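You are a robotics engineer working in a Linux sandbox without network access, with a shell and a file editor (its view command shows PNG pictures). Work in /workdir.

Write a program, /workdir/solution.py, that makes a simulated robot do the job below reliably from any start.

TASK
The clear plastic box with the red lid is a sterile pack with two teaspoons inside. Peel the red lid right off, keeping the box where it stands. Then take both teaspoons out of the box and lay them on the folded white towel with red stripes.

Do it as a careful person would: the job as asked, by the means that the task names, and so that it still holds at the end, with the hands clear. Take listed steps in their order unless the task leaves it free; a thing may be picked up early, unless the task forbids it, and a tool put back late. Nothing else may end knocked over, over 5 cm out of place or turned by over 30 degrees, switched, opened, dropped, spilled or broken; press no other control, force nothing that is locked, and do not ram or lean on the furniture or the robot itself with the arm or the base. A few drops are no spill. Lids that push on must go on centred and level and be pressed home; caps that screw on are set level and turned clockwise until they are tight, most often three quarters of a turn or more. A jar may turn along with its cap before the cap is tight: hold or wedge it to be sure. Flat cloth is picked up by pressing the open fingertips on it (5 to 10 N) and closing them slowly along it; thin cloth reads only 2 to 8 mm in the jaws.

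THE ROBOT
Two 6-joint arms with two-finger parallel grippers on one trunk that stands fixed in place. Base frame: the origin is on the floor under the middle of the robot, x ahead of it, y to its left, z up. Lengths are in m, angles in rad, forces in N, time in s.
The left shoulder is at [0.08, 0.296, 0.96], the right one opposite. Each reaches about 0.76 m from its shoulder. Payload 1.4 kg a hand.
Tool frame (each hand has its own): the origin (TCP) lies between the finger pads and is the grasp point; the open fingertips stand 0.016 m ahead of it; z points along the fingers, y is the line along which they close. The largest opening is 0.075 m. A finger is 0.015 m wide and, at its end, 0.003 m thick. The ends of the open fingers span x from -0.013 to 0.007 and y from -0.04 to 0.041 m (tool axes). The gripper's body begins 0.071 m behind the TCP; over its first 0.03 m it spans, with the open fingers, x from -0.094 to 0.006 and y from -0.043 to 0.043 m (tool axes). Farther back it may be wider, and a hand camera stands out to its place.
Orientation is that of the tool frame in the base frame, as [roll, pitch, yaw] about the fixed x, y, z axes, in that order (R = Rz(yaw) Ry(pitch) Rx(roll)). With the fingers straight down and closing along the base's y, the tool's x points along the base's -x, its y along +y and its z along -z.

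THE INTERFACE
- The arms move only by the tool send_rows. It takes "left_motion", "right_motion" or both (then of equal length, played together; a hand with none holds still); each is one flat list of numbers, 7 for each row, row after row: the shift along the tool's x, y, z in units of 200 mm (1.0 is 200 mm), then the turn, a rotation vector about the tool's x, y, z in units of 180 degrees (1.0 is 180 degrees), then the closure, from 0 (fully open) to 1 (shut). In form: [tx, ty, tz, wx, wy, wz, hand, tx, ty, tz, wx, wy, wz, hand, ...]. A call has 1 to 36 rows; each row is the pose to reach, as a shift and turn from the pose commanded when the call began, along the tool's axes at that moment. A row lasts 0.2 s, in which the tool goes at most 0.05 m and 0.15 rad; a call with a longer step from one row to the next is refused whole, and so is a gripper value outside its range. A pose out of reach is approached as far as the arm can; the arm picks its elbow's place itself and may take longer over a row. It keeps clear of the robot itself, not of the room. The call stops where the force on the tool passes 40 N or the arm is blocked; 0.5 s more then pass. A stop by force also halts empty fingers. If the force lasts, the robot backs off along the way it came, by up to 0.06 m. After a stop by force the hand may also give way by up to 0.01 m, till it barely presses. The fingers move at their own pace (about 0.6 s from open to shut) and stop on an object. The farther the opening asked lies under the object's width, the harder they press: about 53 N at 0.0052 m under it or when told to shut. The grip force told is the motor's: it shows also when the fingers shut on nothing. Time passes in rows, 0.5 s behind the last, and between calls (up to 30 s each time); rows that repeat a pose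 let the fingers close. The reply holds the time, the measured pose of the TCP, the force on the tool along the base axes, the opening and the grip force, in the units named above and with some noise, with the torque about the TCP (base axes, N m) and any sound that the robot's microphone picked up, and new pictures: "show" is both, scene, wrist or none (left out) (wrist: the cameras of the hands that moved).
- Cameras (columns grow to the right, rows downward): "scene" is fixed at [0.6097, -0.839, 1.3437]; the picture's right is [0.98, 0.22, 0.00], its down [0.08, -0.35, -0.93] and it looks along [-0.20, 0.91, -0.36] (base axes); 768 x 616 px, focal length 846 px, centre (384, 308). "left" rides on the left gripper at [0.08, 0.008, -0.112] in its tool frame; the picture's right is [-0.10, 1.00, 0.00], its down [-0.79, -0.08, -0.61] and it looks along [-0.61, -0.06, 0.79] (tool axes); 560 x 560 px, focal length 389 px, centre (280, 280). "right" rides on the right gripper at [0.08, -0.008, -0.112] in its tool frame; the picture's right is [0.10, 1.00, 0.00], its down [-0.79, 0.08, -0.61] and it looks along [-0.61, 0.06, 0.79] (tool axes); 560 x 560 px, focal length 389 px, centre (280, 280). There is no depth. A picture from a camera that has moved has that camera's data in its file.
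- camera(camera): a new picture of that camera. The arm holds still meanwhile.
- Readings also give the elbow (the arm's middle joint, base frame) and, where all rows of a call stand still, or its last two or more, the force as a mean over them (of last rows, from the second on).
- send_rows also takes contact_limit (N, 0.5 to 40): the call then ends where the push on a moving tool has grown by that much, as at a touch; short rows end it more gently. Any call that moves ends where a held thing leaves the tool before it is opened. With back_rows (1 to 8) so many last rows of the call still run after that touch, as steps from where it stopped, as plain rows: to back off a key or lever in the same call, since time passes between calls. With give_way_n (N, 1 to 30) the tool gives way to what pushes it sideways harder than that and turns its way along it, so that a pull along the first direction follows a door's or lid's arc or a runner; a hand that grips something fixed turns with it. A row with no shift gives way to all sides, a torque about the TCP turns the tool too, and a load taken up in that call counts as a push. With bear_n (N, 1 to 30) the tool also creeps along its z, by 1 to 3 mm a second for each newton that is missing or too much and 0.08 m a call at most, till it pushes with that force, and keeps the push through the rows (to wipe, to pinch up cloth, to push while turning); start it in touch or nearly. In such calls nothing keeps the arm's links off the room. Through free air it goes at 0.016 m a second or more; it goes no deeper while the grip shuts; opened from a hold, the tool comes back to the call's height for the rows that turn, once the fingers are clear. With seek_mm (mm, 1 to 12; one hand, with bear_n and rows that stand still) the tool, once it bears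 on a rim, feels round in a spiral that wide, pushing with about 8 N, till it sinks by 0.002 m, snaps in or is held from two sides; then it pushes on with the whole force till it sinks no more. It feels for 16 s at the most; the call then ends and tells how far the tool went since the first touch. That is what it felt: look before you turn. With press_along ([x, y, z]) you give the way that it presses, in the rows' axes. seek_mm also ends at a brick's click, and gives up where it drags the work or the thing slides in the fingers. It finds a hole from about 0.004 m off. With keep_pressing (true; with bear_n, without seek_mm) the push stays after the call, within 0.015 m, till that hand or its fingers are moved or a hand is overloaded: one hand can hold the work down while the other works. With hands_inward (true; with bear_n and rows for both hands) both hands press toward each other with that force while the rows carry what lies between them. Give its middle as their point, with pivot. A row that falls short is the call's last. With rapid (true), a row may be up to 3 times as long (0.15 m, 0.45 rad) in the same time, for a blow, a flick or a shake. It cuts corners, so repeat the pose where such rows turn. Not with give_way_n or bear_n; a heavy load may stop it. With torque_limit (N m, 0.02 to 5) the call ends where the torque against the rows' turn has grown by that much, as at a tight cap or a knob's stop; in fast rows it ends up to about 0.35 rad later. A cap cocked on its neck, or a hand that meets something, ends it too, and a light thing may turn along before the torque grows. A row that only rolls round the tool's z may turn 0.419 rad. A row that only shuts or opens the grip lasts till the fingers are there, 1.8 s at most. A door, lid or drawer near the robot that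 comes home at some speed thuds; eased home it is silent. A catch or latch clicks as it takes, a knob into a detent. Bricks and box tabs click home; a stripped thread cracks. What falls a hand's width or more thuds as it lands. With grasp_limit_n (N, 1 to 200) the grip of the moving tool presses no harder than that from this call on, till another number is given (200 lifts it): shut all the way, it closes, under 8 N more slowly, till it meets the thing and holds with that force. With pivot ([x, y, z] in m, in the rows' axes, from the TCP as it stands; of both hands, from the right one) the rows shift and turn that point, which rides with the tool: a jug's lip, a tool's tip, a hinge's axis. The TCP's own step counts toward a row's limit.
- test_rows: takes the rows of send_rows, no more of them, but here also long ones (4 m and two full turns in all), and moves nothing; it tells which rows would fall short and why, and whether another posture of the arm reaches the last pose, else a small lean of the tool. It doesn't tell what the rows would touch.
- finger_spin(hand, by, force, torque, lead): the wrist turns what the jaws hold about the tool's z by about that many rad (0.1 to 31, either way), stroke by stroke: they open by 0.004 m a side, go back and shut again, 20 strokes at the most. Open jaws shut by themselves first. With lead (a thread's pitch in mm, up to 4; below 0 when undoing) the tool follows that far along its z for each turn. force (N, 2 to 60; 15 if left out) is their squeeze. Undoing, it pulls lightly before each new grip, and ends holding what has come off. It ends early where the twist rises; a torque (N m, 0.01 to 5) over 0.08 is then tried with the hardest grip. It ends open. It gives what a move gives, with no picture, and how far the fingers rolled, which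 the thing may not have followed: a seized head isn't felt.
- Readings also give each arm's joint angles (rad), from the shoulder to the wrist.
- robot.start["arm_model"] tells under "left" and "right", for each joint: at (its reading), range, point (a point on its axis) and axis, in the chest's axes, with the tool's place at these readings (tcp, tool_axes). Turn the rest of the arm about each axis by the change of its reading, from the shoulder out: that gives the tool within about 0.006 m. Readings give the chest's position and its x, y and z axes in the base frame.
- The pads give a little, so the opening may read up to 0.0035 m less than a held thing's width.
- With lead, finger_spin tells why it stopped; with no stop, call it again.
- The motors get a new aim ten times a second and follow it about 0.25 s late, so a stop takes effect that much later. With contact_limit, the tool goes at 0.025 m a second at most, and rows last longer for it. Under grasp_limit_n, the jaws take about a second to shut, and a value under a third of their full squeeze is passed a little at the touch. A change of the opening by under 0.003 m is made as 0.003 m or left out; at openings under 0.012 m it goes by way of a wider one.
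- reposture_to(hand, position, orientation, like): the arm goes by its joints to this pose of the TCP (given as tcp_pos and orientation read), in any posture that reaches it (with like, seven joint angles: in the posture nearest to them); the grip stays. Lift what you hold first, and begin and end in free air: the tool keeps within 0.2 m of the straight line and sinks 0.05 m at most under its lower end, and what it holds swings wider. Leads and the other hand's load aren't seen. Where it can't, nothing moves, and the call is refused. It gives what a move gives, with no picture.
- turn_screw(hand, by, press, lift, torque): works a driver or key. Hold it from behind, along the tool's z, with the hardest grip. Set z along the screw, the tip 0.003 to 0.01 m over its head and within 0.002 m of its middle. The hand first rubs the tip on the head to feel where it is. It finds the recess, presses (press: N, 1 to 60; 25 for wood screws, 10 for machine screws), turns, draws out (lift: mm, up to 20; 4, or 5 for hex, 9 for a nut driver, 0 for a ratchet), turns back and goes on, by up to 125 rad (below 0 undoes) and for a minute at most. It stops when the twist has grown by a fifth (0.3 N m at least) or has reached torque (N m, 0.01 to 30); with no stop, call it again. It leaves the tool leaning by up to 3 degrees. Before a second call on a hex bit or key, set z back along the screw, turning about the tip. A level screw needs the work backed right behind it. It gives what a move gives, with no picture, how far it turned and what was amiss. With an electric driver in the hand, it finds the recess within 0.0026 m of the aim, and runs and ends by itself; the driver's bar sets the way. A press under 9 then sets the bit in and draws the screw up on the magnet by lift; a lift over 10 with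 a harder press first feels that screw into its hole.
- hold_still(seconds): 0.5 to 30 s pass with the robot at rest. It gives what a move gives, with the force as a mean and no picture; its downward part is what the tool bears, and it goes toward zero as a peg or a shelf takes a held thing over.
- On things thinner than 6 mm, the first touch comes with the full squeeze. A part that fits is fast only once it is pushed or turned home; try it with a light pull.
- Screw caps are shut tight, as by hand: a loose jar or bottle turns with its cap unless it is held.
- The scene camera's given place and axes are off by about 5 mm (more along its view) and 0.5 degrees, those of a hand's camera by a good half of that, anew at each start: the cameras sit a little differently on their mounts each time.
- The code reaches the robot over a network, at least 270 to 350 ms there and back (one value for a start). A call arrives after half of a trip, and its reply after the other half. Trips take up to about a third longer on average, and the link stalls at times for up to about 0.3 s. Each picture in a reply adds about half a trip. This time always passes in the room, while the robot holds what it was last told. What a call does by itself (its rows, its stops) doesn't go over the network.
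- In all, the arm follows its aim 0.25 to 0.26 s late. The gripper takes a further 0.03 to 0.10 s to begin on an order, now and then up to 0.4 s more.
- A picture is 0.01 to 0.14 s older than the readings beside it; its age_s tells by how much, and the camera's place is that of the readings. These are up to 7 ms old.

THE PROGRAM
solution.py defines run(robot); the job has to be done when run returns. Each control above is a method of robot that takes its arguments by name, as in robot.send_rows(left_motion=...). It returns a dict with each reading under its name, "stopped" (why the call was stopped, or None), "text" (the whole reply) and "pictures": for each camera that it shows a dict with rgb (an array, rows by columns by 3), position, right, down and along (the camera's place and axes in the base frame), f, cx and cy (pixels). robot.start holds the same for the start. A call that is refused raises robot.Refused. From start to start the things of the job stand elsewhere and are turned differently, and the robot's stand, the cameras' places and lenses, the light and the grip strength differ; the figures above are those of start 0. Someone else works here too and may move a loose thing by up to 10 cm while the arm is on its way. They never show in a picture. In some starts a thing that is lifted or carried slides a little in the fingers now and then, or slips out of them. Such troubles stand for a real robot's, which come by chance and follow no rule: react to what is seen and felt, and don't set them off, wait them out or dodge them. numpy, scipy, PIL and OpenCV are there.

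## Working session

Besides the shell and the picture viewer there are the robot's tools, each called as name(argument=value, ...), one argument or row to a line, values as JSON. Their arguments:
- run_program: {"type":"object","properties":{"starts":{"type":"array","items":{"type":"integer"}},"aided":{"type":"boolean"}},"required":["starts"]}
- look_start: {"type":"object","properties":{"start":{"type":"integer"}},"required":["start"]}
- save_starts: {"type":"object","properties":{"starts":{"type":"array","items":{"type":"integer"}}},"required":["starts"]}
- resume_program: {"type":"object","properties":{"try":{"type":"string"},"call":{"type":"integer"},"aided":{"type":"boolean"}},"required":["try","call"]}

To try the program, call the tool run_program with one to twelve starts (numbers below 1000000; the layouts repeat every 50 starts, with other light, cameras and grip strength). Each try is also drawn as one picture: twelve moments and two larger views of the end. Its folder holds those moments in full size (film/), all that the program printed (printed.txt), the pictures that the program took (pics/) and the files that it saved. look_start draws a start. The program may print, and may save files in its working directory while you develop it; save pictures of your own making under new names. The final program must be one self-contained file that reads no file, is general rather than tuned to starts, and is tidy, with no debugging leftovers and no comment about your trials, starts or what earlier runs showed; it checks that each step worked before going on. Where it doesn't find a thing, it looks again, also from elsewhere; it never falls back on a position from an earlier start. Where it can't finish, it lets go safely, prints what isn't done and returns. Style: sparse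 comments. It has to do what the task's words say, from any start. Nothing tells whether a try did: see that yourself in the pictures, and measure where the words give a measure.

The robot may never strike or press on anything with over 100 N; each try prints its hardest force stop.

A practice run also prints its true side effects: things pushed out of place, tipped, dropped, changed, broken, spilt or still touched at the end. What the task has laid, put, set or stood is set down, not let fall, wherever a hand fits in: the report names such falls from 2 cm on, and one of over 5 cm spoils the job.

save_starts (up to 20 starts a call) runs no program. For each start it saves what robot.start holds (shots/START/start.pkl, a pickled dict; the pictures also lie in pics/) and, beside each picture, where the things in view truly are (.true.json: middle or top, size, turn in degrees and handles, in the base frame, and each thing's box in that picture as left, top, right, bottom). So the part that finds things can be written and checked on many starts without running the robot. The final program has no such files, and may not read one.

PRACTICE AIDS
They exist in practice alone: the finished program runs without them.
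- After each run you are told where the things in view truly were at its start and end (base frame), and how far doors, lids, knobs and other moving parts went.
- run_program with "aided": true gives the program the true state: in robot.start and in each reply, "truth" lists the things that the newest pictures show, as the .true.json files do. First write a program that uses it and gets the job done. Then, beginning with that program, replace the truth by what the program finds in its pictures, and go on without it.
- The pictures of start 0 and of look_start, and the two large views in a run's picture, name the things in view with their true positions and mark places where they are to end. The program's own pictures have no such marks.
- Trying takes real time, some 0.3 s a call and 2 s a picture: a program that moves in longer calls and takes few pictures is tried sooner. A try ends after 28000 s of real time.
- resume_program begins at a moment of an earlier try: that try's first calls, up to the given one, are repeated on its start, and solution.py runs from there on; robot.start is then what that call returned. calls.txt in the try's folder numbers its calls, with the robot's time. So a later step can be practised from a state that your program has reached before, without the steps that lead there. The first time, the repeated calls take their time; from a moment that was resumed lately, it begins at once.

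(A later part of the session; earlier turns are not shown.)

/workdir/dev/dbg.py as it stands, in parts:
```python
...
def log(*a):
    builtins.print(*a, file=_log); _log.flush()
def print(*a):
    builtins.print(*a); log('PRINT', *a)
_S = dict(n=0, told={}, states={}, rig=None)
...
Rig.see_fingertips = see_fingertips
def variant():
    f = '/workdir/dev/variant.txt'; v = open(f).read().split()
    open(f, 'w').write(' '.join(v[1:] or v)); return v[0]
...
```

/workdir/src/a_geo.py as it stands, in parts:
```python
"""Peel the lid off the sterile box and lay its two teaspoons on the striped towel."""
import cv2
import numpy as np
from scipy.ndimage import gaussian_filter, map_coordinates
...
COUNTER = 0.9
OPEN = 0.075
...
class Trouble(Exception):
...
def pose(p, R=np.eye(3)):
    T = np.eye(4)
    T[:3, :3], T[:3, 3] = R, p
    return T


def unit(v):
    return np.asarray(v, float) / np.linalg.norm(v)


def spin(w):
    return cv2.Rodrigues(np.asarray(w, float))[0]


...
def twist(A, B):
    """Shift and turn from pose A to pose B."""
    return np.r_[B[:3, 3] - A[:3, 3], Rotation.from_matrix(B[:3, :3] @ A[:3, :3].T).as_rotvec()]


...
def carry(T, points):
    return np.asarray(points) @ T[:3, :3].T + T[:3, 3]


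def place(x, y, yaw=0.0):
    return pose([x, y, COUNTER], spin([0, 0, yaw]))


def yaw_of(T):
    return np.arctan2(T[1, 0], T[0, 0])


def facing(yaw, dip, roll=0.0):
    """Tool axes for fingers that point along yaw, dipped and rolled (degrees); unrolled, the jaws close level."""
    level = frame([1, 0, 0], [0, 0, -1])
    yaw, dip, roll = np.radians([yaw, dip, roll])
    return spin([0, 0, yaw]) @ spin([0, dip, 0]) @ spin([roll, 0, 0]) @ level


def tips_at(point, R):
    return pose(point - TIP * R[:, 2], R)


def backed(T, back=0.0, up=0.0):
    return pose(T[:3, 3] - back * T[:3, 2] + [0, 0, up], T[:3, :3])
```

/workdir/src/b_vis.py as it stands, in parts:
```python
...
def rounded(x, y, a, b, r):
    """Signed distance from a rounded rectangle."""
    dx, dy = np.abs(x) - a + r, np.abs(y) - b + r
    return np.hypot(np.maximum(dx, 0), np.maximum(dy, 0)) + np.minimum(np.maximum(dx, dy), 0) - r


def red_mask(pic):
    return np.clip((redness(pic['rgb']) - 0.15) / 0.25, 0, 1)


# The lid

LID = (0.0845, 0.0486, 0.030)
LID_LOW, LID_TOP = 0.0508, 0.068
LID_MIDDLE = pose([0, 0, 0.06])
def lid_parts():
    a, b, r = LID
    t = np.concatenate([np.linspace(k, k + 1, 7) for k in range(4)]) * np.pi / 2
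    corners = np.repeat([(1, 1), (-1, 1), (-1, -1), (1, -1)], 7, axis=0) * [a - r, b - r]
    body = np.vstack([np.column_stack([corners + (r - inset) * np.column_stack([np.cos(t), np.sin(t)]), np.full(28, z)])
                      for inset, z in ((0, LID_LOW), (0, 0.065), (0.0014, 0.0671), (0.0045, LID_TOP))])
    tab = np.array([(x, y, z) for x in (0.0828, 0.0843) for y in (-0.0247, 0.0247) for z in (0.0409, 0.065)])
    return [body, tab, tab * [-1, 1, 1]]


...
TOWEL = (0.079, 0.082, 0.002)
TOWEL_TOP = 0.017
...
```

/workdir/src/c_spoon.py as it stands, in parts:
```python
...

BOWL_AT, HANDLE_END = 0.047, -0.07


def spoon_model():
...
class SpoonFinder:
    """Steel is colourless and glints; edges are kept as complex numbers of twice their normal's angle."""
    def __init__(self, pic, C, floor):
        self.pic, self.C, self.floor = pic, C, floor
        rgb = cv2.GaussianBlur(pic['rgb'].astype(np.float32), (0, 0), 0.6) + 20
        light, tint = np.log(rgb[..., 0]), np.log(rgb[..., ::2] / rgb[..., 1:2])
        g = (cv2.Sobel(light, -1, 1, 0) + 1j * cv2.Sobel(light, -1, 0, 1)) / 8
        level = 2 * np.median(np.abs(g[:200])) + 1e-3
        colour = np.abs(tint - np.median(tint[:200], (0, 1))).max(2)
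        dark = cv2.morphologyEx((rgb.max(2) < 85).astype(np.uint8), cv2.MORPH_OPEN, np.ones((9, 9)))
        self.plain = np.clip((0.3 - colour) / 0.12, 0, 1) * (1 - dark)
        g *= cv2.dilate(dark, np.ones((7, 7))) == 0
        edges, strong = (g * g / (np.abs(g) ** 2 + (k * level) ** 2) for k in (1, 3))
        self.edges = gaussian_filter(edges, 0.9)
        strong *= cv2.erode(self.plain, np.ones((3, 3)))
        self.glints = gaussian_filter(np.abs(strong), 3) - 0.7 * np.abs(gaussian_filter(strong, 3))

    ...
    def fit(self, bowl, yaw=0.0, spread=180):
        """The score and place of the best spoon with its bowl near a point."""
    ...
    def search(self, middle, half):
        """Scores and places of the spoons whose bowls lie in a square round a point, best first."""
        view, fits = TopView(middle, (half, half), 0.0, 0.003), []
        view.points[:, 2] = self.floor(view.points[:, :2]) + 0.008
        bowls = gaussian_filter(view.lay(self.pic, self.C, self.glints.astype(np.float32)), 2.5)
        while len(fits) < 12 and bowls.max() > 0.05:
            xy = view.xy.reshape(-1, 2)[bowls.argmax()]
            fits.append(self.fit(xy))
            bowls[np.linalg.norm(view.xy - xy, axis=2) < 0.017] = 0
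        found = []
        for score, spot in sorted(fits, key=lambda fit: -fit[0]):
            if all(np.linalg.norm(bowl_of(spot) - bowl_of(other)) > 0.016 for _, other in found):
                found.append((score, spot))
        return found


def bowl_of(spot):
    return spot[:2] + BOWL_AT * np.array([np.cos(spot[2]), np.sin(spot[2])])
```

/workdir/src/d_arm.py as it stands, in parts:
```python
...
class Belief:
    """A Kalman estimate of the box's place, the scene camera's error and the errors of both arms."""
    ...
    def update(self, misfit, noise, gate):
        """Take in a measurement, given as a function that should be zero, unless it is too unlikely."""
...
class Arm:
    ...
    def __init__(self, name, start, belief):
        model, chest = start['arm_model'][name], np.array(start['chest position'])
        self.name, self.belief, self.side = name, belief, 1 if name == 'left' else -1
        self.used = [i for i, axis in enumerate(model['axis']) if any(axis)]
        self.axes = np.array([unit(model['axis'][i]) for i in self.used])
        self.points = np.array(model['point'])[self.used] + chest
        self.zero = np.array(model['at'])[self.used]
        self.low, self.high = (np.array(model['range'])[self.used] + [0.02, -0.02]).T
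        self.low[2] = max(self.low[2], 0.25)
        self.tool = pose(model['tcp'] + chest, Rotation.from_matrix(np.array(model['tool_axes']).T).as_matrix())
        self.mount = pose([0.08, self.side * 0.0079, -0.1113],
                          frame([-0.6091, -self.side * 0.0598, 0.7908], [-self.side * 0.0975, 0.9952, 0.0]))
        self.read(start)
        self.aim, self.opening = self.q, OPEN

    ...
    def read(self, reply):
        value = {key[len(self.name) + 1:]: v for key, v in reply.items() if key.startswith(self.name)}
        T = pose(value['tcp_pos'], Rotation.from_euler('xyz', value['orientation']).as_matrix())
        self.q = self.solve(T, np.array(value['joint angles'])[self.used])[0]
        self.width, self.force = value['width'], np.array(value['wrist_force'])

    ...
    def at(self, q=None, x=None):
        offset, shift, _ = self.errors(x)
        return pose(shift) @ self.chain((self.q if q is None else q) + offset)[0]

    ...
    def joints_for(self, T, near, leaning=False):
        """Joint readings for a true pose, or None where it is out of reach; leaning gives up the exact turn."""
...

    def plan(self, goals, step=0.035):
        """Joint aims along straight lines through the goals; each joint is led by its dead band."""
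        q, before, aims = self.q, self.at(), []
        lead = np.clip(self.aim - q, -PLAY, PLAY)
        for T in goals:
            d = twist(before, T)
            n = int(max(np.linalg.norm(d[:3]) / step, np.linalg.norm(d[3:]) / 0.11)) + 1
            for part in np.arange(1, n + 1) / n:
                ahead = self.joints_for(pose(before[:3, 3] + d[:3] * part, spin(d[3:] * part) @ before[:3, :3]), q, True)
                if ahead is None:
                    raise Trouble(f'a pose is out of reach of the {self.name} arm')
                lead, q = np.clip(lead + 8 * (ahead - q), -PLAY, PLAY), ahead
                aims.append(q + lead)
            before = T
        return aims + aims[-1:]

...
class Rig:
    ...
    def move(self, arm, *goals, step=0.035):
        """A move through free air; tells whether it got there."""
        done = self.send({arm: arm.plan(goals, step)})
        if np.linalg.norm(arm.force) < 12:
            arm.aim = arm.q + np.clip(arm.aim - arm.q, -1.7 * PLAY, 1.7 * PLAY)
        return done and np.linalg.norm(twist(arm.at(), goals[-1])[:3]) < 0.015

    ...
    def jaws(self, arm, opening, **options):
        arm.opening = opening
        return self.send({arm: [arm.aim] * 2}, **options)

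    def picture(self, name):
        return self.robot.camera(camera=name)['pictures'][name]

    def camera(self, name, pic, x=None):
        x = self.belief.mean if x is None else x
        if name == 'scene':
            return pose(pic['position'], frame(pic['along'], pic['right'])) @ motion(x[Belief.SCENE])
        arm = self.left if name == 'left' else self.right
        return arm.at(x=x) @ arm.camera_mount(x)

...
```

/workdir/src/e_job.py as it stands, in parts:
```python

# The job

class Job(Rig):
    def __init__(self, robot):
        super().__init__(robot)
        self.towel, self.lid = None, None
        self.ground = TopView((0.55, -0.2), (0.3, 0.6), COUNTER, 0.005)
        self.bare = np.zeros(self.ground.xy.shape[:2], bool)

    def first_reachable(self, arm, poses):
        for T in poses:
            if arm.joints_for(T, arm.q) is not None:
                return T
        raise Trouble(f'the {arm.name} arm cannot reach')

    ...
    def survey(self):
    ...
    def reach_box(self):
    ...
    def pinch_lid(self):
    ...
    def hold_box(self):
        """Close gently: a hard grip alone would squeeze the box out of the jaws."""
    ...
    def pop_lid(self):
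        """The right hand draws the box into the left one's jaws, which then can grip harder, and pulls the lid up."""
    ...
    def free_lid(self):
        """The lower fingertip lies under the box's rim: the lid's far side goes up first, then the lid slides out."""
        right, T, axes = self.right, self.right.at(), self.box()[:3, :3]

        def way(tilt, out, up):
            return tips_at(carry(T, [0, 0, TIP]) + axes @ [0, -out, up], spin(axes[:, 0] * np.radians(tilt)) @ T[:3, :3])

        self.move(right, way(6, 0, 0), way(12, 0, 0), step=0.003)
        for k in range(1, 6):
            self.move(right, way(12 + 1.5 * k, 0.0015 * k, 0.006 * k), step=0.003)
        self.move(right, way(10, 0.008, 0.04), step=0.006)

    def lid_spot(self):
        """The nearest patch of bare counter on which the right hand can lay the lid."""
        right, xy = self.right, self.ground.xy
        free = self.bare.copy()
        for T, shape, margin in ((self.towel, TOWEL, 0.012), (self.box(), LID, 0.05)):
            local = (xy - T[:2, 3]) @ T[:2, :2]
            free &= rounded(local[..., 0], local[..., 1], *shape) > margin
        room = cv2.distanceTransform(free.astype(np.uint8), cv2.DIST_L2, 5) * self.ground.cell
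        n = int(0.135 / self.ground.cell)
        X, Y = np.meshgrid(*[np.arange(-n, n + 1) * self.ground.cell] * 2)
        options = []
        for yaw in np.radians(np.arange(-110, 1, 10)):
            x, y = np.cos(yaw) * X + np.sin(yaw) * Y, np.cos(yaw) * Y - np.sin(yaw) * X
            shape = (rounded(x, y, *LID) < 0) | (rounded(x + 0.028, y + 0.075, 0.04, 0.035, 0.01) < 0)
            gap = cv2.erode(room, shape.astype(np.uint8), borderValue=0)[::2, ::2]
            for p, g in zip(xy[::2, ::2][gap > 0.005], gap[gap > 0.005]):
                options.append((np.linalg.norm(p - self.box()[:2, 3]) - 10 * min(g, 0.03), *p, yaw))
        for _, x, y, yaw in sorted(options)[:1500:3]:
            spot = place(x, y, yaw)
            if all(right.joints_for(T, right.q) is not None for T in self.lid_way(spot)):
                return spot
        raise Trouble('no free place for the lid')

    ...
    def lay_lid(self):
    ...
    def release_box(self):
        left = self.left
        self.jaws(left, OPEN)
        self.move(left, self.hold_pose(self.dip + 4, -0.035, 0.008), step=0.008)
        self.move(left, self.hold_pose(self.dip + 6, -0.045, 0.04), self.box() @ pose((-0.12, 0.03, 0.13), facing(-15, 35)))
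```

View /workdir/pics/m.png

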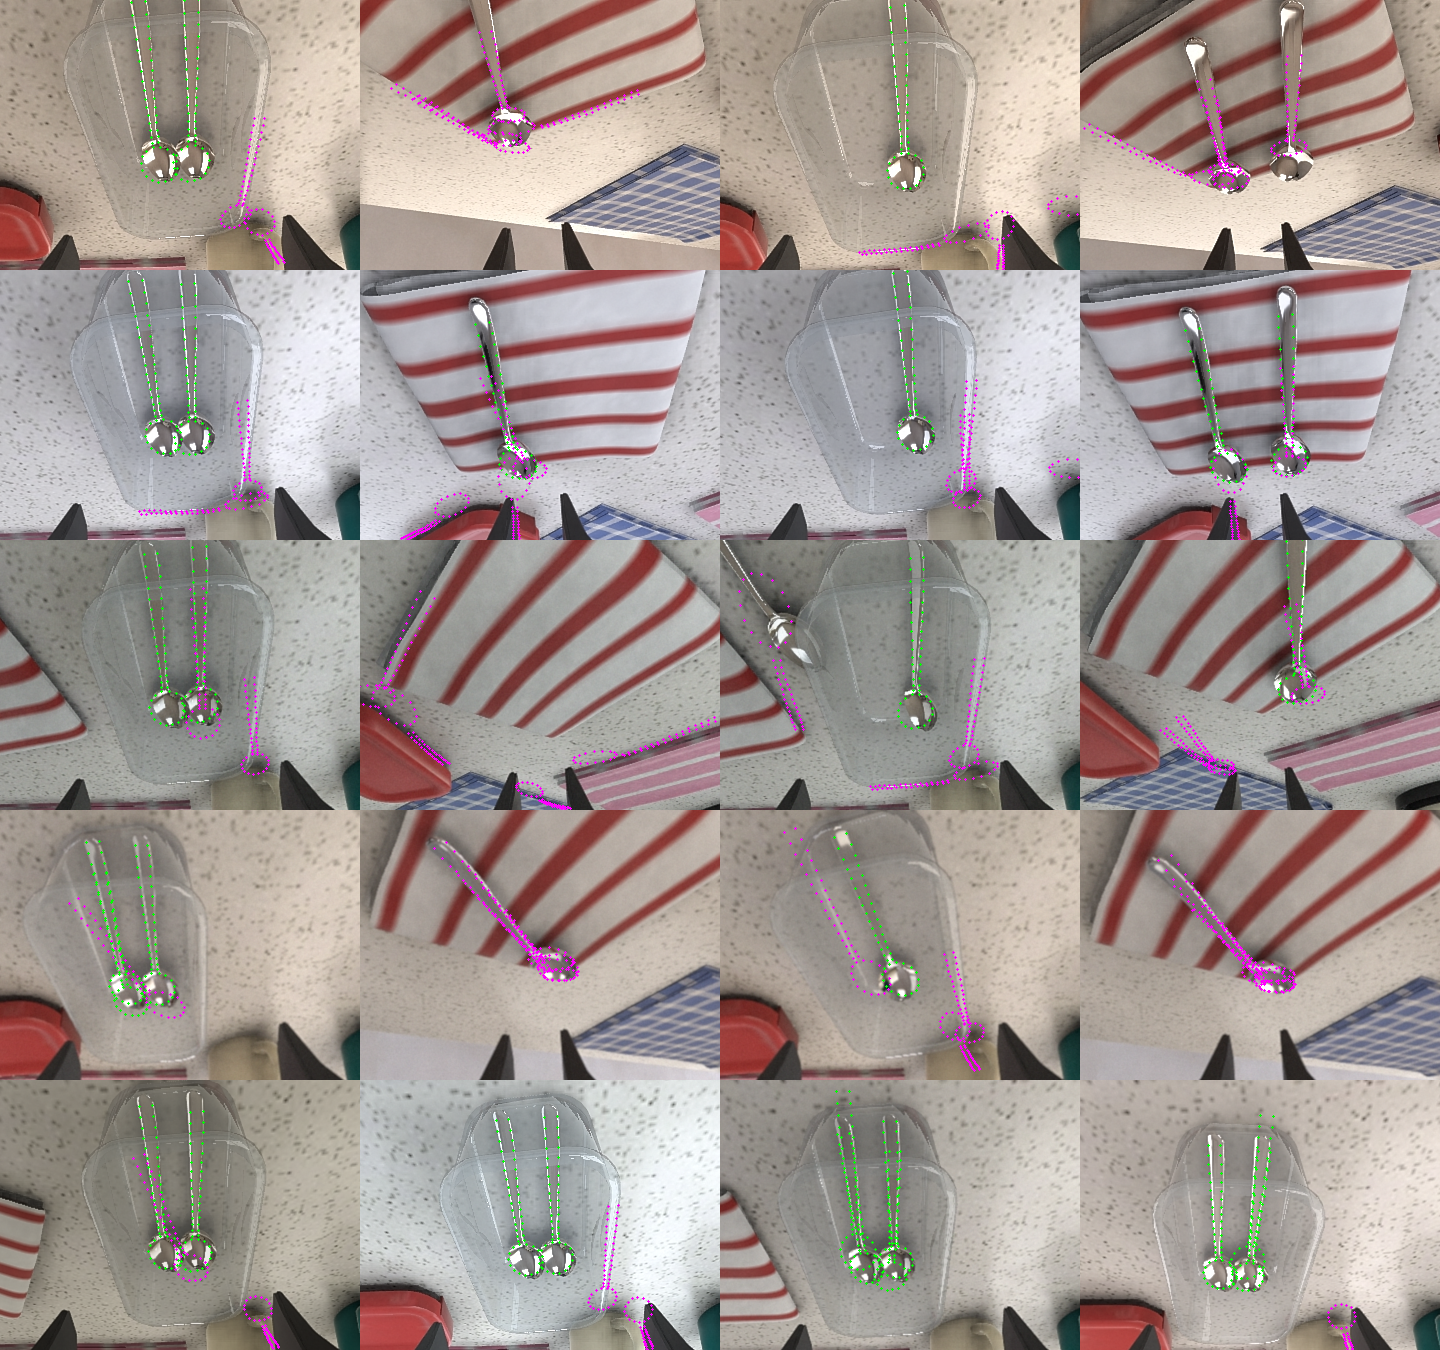

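```bash
cd /workdir && python3 - <<'EOF'
s=open('src/c_spoon.py').read()
s=s.replace("rgb = cv2.GaussianBlur(pic['rgb'].astype(np.float32), (0, 0), 0.6) + 20","rgb = cv2.GaussianBlur(pic['rgb'][:ABOVE_FINGERS].astype(np.float32), (0, 0), 0.6) + 20")
s=s.replace("np.abs(g[:200])","np.abs(g)").replace("tint[:200]","tint")
s=s.replace("BOWL_AT, HANDLE_END = 0.047, -0.07\n","BOWL_AT, HANDLE_END = 0.047, -0.07\nABOVE_FINGERS = 212\n")
s=s.replace("            if all(np.linalg.norm(bowl_of(spot) - bowl_of(other)) > 0.016 for _, other in found):","            if all(spoon_gap(bowl_of(spot)[None], other, 0.075) > 0.014 for _, other in found):")
s=s[:s.index('def bowl_of')]+'''def spoon_line(spot, xs):
    return spot[:2] + np.outer(xs, [np.cos(spot[2]), np.sin(spot[2])])


def bowl_of(spot):
    return spoon_line(spot, [BOWL_AT])[0]


def spoon_gap(points, spot, length=0.06):
    """The least distance of the points from a spoon's axis."""
    return np.linalg.norm(points[:, None] - spoon_line(spot, np.linspace(-0.07, length, 30)), axis=2).min()
'''
open('src/c_spoon.py','w').write(s)

s=open('src/b_vis.py').read()
s=s.replace('''def red_mask(pic):''','''def outside(T, shape, xy):
    """Signed distance of points from the outline of a thing that lies at T."""
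    return rounded(*np.moveaxis((xy - T[:2, 3]) @ T[:2, :2], -1, 0), *shape)


def red_mask(pic):''')
s=s.replace("# The lid\n\nLID =","# The lid and its box\n\nBOX, BOX_FLOOR, BOX_TOP = (0.081, 0.045, 0.026), 0.004, 0.061\nLID =")
s=s.replace("LID_LOW, LID_TOP = 0.0508, 0.068","LID_TABS, LID_LOW, LID_TOP = 0.0409, 0.0508, 0.068").replace("for z in (0.0409, 0.065)","for z in (LID_TABS, 0.065)")
open('src/b_vis.py','w').write(s)

s=open('src/d_arm.py').read()
s=s.replace('''    def plan(self''','''    def reaches(self, T):
        return any(self.joints_for(T, near) is not None for near in (self.q, self.home))

    def bearing(self, xy):
        """The direction of a point from the shoulder, in degrees."""
        return np.degrees(np.arctan2(*(xy - self.points[0, :2])[::-1]))

    def plan(self''')
s=s.replace("self.aim, self.opening = self.q, OPEN","self.home, self.aim, self.opening = self.q, self.q, OPEN")
open('src/d_arm.py','w').write(s)

s=open('src/e_job.py').read()
s=s.replace("""            local = (xy - T[:2, 3]) @ T[:2, :2]
            free &= rounded(local[..., 0], local[..., 1], *shape) > margin""","""            free &= outside(T, shape, xy) > margin""")
s=s.replace("if arm.joints_for(T, arm.q) is not None:\n                return T","if arm.reaches(T):\n                return T")
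s=s.replace("self.towel, self.lid = None, None","self.towel, self.lid, self.laid, self.lost_at = None, None, [], None")
open('src/e_job.py','w').write(s)
EOF
cat > src/f_spoons.py <<'EOF'

    # The spoons

    def floor(self, xy):
        z = np.full(len(xy), COUNTER)
        for T, shape, height in ((self.box(), BOX, BOX_FLOOR), (self.towel, TOWEL, TOWEL_TOP),
                                 (self.lid, LID, LID_TOP - LID_TABS)):
            z[outside(T, shape, xy) < 0] = COUNTER + height
        return z

    def park(self, arm):
        T = pose((0.33, arm.side * 0.38, 1.07), facing(-arm.side * 30, 60))
        if np.linalg.norm(twist(arm.at(), T)[:3]) > 0.05:
            self.move(arm, backed(arm.at(), up=max(1.04 - arm.at()[2, 3], 0)), T)

    def look_at(self, arm, xy, turn=0):
        """A picture with this point of the counter above the fingertips, from as steep as the arm can."""
        self.park(self.arms[arm is self.left])
        ray = arm.mount[:3, :3] @ unit([0, -0.4, 1])
        views = (pose([*xy, COUNTER]) @ pose([0, 0, 0], facing(arm.bearing(xy) + turn, dip))
                 @ pose(-0.3 * ray - arm.mount[:3, 3]) for dip in range(72, 28, -4))
        self.move(arm, backed(arm.at(), up=max(1.0 - arm.at()[2, 3], 0)), self.first_reachable(arm, views))
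        return self.picture(arm.name)

    def spoons_in(self, arm, pic, xy, half):
        found = SpoonFinder(pic, self.camera(arm.name, pic), self.floor).search(xy, half)
        self.found = found
        return [spot for score, spot in found if score > 0.43]

    def is_laid(self, spot):
        return any(same_spoon(spot, other) for other in self.laid)

    def loose_spoon(self):
        """The place of a spoon that is not yet laid on the towel; looks farther round till one is seen."""
        box, towel = self.box()[:2, 3], self.towel[:2, 3]
        points = [box, towel, (box + towel) / 2] if self.lost_at is None else [self.lost_at, (box + towel) / 2, box, towel]
        for arm, turn, back in ((self.left, 10, 0), (self.right, 0, 0), (self.left, -25, 0.07), (self.right, 25, 0.07)):
            for xy in points:
                try:
                    pic = self.look_at(arm, xy - [back, 0], turn)
                except Trouble:
                    continue
                spots = [spot for spot in self.spoons_in(arm, pic, xy, 0.16) if not self.is_laid(spot)]
                if spots:
                    self.follow_box(spots)
                    return min(spots[:2], key=lambda spot: spot[1])
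        raise Trouble('a teaspoon is not to be seen')

    def follow_box(self, spots):
        """Two spoons side by side tell where their box stands."""
        if len(spots) > 1 and not self.laid and self.lost_at is None:
            shift, turn = spots[0][:2] - spots[1][:2], wrapped(spots[0][2] - spots[1][2])
            if np.linalg.norm(shift) < 0.035 and abs(turn) < 0.2:
                self.belief.mean[Belief.BOX] = *(spots[1][:2] + shift / 2), wrapped(spots[1][2] + turn / 2)

    def hand_room(self, T):
        """How far the low parts of the hand and its camera stay from the box."""
        points = carry(T, HAND)
        above = points[:, 2] - COUNTER - BOX_TOP
        return np.maximum(outside(self.box(), BOX, points[:, :2]), above).min()

    def grip_pose(self, spot, flip, dip, lean=0.0):
        """The hand astride a spoon's neck, with its fingertips on the floor."""
        z = self.floor(spoon_line(spot, [NECK]))[0] - COUNTER + 0.0055
        return place(*spot) @ tips_at([NECK, 0, z], spin([np.radians(lean), 0, 0]) @ facing(flip, dip))

    def choose_grip(self, spot):
        """The hand that takes a spoon best, from which end, and how it dips and leans."""
        box, options = self.box(), []
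        inside = outside(box, BOX, spot[:2]) < 0
        aside = np.cross(place(*spot)[:3, 0], np.r_[spot[:2] - box[:2, 3], 0])[2]
        for arm, flip, dip, lean in product(self.arms, (0, 180), range(54, 28, -4),
                                            [np.clip(600 * aside, -12, 12)] if inside else [0, -12, 12]):
            T = self.grip_pose(spot, flip, dip, lean)
            room = 0.01 if inside else min(self.hand_room(T), 0.01)
            options.append((dip + 10 * arm.side + 3000 * room - abs(lean) / 2, T, arm, flip, dip, lean))
        for _, T, *choice in sorted(options, key=lambda option: -option[0]):
            if choice[0].reaches(T):
                return choice
        raise Trouble('a teaspoon lies out of reach')

    def take_spoon(self, spot):
        """Returns the hand that holds the spoon and how, or None."""
        arm, flip, dip, lean = self.choose_grip(spot)
        self.park(self.arms[arm is self.left])
        arm.opening = 0.018
        T = self.grip_pose(spot, flip, dip, lean)
        over = COUNTER + BOX_TOP + 0.04 - T[2, 3]
        self.move(arm, backed(pose(-0.065 * unit(T[:3, 2] * [1, 1, 0])) @ T, up=over + 0.01))
        pic = self.picture(arm.name)
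        score, seen = SpoonFinder(pic, self.camera(arm.name, pic), self.floor).fit(bowl_of(spot), spot[2], 12)
        self.refit = score, seen - spot
        if score < 0.3:
            return None
        if outside(self.box(), BOX, spot[:2]) < 0:
            self.belief.mean[:2] += seen[:2] - spot[:2]
        T = self.grip_pose(seen, flip, dip, lean)
        self.move(arm, backed(T, up=over), backed(T, up=0.03), step=0.015)
        self.move(arm, T, step=0.006)
        self.jaws(arm, 0.0, grasp_limit_n=20)
        if 0.001 < arm.width < 0.012:
            return arm, flip, dip
        self.jaws(arm, 0.018)
        self.move(arm, backed(T, up=over), step=0.012)
        return None

    def choose_bed(self, arm, flip, steepest):
        """The place on the towel for the spoon in this hand, and the hand's pose there."""
        middle, options = self.towel[:2, 3], []
        for turn, side in product(range(-70, 71, 10), (-0.019, 0.019, -0.036, 0.036)):
            yaw = np.radians(arm.bearing(middle) + turn + flip)
            spot = np.r_[middle + side * np.array([-np.sin(yaw), np.cos(yaw)]), yaw]
            line = spoon_line(spot, np.linspace(-0.07, 0.07, 15))
            gap = min([spoon_gap(line, other) for other in self.laid] + [0.034])
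            room = min(self.hand_room(self.grip_pose(spot, flip, steepest - 8)), 0.01)
            overhang = max(outside(self.towel, TOWEL, line).max(), -0.008)
            options.append((3 * gap + 2 * room - overhang - abs(turn) / 4000 - abs(side + 0.002) / 4, spot))
        for _, spot in sorted(options, key=lambda option: -option[0]):
            for dip in range(steepest, 26, -2):
                if arm.reaches(self.grip_pose(spot, flip, dip)):
                    return spot, self.grip_pose(spot, flip, dip)
        raise Trouble('the towel is out of reach')

    def carry_spoon(self, arm, *goals, step):
        """Tells whether the spoon is still in the hand."""
        self.move(arm, *goals, step=step)
        if arm.width < 0.001:
            self.lost_at = arm.at()[:2, 3]
        return arm.width >= 0.001

    def lay_spoon(self, arm, flip, dip):
        """Carries the spoon low to the towel and sets it down; tells whether it stayed in the hand till then."""
        box, start = self.box(), arm.at()
        _, T = self.choose_bed(arm, flip, dip)
        low = backed(pose(-0.045 * unit(T[:3, 2] * [1, 1, 0])) @ T, up=0.042)
        way = [backed(start, up=max(low[2, 3] - start[2, 3], 0.02))]
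        if min(self.hand_room(pose((low - start)[:3, 3] * [k, k, 0]) @ way[0]) for k in np.linspace(0, 1, 9)) < 0.005 \
                or outside(box, BOX, start[:2, 3]) < 0:
            way = [backed(start, up=COUNTER + BOX_TOP + 0.036 - start[2, 3])]
            aside = (low - start)[:3, 3] @ box[:3, 1]
            way.append(pose(box[:3, 1] * np.clip(aside, -0.085, 0.085)) @ way[0])
        if not (self.carry_spoon(arm, way[0], step=0.01) and self.carry_spoon(arm, *way[1:], low, step=0.025)):
            return False
        self.see_towel(arm.name, self.picture(arm.name))
        spot, T = self.choose_bed(arm, flip, dip)
        if not (self.carry_spoon(arm, backed(T, up=0.025), step=0.015) and self.carry_spoon(arm, T, step=0.005)):
            return False
        self.jaws(arm, 0.018)
        self.move(arm, backed(T, 0.01, 0.025), step=0.01)
        self.laid.append(spot)
        return True

    def check_towel(self):
        """Keep as laid those spoons that are seen where they were put, with both ends on the towel."""
        waiting, self.laid = self.laid, []
        for arm, turn in ((self.left, 0), (self.right, 0), (self.right, -30)):
            pic = self.look_at(arm, self.towel[:2, 3], turn)
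            self.see_towel(arm.name, pic)
            for spot in self.spoons_in(arm, pic, self.towel[:2, 3], 0.12):
                rest = [other for other in waiting if not same_spoon(spot, other)]
                if len(rest) < len(waiting) and outside(self.towel, TOWEL, spoon_line(spot, [-0.055, BOWL_AT])).max() < 0:
                    waiting = rest
                    self.laid.append(spot)
            if not waiting:
                return
        self.lost_at = self.towel[:2, 3]

    def move_spoons(self):
        for _ in range(8):
            held = self.take_spoon(self.loose_spoon())
            if held and self.lay_spoon(*held):
                self.lost_at = None
                self.check_towel()
            if len(self.laid) == 2:
                return
        raise Trouble('the teaspoons keep getting away')
EOF
cat >> src/c_spoon.py <<'EOF'


def same_spoon(a, b):
    D = np.linalg.inv(place(*a)) @ place(*b)
    return abs(D[0, 3]) < 0.035 and abs(D[1, 3]) < 0.016 and abs(yaw_of(D)) < 0.35
EOF
python3 - <<'EOF'
s=open('/workdir/src/a_geo.py').read()
s=s.replace('import cv2\n','from itertools import product\n\nimport cv2\n').replace('''def facing(''','''def wrapped(angle):
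    return (angle + np.pi) % (2 * np.pi) - np.pi


def facing(''')
open('/workdir/src/a_geo.py','w').write(s)
s=open('/workdir/src/e_job.py').read()
s=s.replace('# The job\n\n','''# The job

NECK = 0.006
HAND = np.array([(x, side * y, z) for side in (1, -1) for x, y, z in (
    (0.007, 0.013, 0.016), (0.005, 0.022, -0.015), (0.0, 0.036, -0.05), (0.006, 0.043, -0.075), (0.05, 0.02, -0.085),
    (0.1, 0.022, -0.1), (0.1, 0.022, -0.13))])


''')
open('/workdir/src/e_job.py','w').write(s)
s=open('/workdir/dev/dbg.py').read()
s=s.replace("def variant():",'''def _rel(job, spot):
    out = []
    for t in _S['truth'] or []:
        if t['name'] == 'teaspoon' and t['centre'][2] > 0.85:
            D = np.linalg.inv(place(*t['centre'][:2], np.radians(t['yaw']))) @ place(*spot)
            out.append((np.linalg.norm(D[:2, 3]) + abs(yaw_of(D)) * 0.05, f"d={D[0,3]*1000:.0f},{D[1,3]*1000:.0f},{np.degrees(yaw_of(D)):.0f}"))
    return min(out)[1] if out and min(out)[0] < 0.04 else 'F'
if hasattr(Job, 'spoons_in'):
    _sp = Job.spoons_in
    def spoons_in(self, arm, pic, xy, half):
        r = _sp(self, arm, pic, xy, half)
        _S['pics'][-1].update(xy=xy, half=half, towel=self.towel, lid=self.lid)
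        log('   spoons', arm.name, '|'.join(f' {s:.2f} {p[:2]*1000} {np.degrees(wrapped(p[2])):.0f} {_rel(self, p)} ' for s, p in self.found[:3])); return r
    Job.spoons_in = spoons_in
    _tk = Job.take_spoon
    def take_spoon(self, spot):
        r = _tk(self, spot); log('   take', r and (r[0].name, *r[1:]), f'refit {self.refit[0]:.2f}', self.refit[1] * [1000, 1000, 57]); return r
    Job.take_spoon = take_spoon
_tw = Job.see_towel
def see_towel(self, name, pic):
    r = _tw(self, name, pic); log('   see_towel', name, r, f'{self.score:.2f}', self.towel[:2, 3] * 1000 if r else '', f'{np.degrees(yaw_of(self.towel)):.0f}' if r else ''); return r
Job.see_towel = see_towel
def variant():''')
open('/workdir/dev/dbg.py','w').write(s)
EOF
cat > dev/x12.py <<'EOF'


def run(robot):
    job = Job(robot); left, right = job.arms
    job.survey()
    job.reach_box()
    a = job.pinch_lid()
    b = job.hold_box()
    c = job.pop_lid()
    if not c: return print('no pop')
    job.free_lid()
    job.jaws(left, 0.061, grasp_limit_n=6)
    w = left.width
    job.jaws(left, OPEN)
    job.lay_lid()
    right.opening = OPEN
    job.park(right)
    job.release_box()
    builtins.print(a, b, c, w, 'call', _S['n'])
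    job.move_spoons()
EOF
python3 - <<'EOF'
s=open('/workdir/src/e_job.py').read()
a=s.index("        self.move(right, way(6, 0, 0)"); b=s.index('    def lid_spot')
s=s[:a]+'''        self.move(right, way(6, 0, 0), way(12, 0, 0), step=0.003)
        self.move(right, way(19.5, 0.0075, 0.03), step=0.002)
        self.move(right, way(10, 0.008, 0.04), step=0.006)

'''+s[b:]
s=s.replace('"""The lower fingertip lies under the box\'s rim: the lid\'s far side goes up first, then the lid slides out."""','"""The lower fingertip lies under the box\'s rim; with the lid\'s far side up first, the box rolls off it."""')
open('/workdir/src/e_job.py','w').write(s)
EOF
./mk.sh dev/x12.py dev/dbg.py
```

```text
(no output)
```

run_program(
  starts=[3,5,13],
  aided=true,
)

```text
start 3: the program ran to its end; ended at 318 s after 151 calls; force stops 0; side effects: spare towel was pushed out of place; food box was pushed out of place; picture: runs/036_start3/film.png
truly, at the start (base frame, m): food box middle [0.55, 0.13, 0.93], turned 0.0 degrees; teaspoon middle [0.55, 0.142, 0.912], turned 1.0 degrees; folded tea towel middle [0.472, -0.194, 0.908], turned -26.0 degrees; teaspoon middle [0.55, 0.118, 0.911], turned 1.0 degrees; lid middle [0.55, 0.13, 0.959], turned 0.0 degrees; teaspoon middle [0.562, 0.375, 0.719], turned 0.0 degrees; cutlery drawer middle [0.623, 0.406, 0.726], slid to 0.0 (shut 0.0, open 0.42); turner middle [0.67, 0.233, 0.718], turned 0.0 degrees; cutlery tray middle [0.64, 0.49, 0.733], turned -90.0 degrees; wooden spoon middle [0.67, 0.295, 0.716], turned 0.0 degrees; mug middle [0.72, 0.315, 0.947], turned -150.0 degrees; crockery cupboard door middle [0.427, -0.182, 0.475], turned to 0.0 degrees (shut 0.0, open 100.0)
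truly, at the end (base frame, m): food box middle [0.458, -0.112, 0.93], turned -27.0 degrees; teaspoon middle [0.452, -0.28, 0.924], turned 5.0 degrees; folded tea towel middle [0.478, -0.251, 0.908], turned -8.0 degrees; teaspoon middle [0.466, -0.192, 0.923], turned -33.0 degrees; lid middle [0.658, -0.082, 0.918], turned -99.0 degrees; mug middle [0.72, 0.315, 0.947], turned -150.0 degrees
truly, parts that move: cutlery drawer slides from 0 (shut) to 420 (open) mm: 0 at the start, 0 to 0 on the way, 0 at the end; crockery cupboard door turns from 0 (shut) to 100 (open) degrees: 0 at the start, 0 to 0 on the way, 0 at the end; kettle switch turns from 0 (shut) to 14 (open) degrees: 0 at the start, 0 to 0 on the way, 0 at the end
True True True 0.0731 call 56

start 5: the program ran to its end; ended at 173 s after 93 calls; force stops 0; side effects: none; picture: runs/036_start5/film.png
truly, at the start (base frame, m): food box middle [0.5, 0.13, 0.93], turned 0.0 degrees; teaspoon middle [0.5, 0.142, 0.912], turned 1.0 degrees; folded tea towel middle [0.435, -0.205, 0.908], turned -4.0 degrees; teaspoon middle [0.5, 0.118, 0.911], turned 1.0 degrees; cutlery drawer middle [0.573, 0.406, 0.726], slid to 0.0 (shut 0.0, open 0.42); lid middle [0.5, 0.13, 0.959], turned 0.0 degrees; mug middle [0.68, 0.19, 0.947], turned 160.0 degrees
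truly, at the end (base frame, m): food box middle [0.498, 0.132, 0.93], turned -1.0 degrees; teaspoon middle [0.422, -0.212, 0.924], turned -51.0 degrees; folded tea towel middle [0.436, -0.205, 0.908], turned -4.0 degrees; teaspoon middle [0.45, -0.184, 0.924], turned -56.0 degrees; lid middle [0.606, -0.077, 0.918], turned -89.0 degrees; mug middle [0.67, 0.315, 0.947], turned -150.0 degrees; mug middle [0.68, 0.19, 0.947], turned 160.0 degrees
truly, parts that move: cutlery drawer slides from 0 (shut) to 420 (open) mm: 0 at the start, 0 to 0 on the way, 0 at the end; kettle switch turns from 0 (shut) to 14 (open) degrees: 0 at the start, 0 to 0 on the way, 0 at the end
True True True 0.07 call 54

start 13: the program ran to its end; ended at 198 s after 107 calls; force stops 0; side effects: none; picture: runs/036_start13/film.png
truly, at the start (base frame, m): food box middle [0.55, 0.13, 0.93], turned 0.0 degrees; teaspoon middle [0.55, 0.142, 0.912], turned 1.0 degrees; folded tea towel middle [0.569, -0.049, 0.908], turned 10.0 degrees; teaspoon middle [0.55, 0.118, 0.911], turned 1.0 degrees; lid middle [0.55, 0.13, 0.959], turned 0.0 degrees; cutlery drawer middle [0.623, 0.406, 0.726], slid to 0.0 (shut 0.0, open 0.42); mug middle [0.72, 0.315, 0.947], turned -150.0 degrees; crockery cupboard door middle [0.427, -0.182, 0.475], turned to 0.0 degrees (shut 0.0, open 100.0)
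truly, at the end (base frame, m): food box middle [0.544, 0.131, 0.93], turned -2.0 degrees; teaspoon middle [0.548, -0.056, 0.924], turned -32.0 degrees; folded tea towel middle [0.57, -0.05, 0.908], turned 11.0 degrees; teaspoon middle [0.572, -0.017, 0.924], turned -36.0 degrees; lid middle [0.563, -0.251, 0.918], turned -29.0 degrees; mug middle [0.73, 0.19, 0.947], turned 160.0 degrees; dish cloth middle [0.835, -0.035, 0.906], its own corners [[0.742, -0.178, 0.903], [0.748, -0.178, 0.909], [0.78, 0.122, 0.909], [0.777, 0.121, 0.903]], 52% lying open; mug middle [0.72, 0.315, 0.947], turned -150.0 degrees
truly, parts that move: cutlery drawer slides from 0 (shut) to 420 (open) mm: 0 at the start, 0 to 0 on the way, 0 at the end; crockery cupboard door turns from 0 (shut) to 100 (open) degrees: 0 at the start, 0 to 0 on the way, 0 at the end
True True True 0.0722 call 54
```

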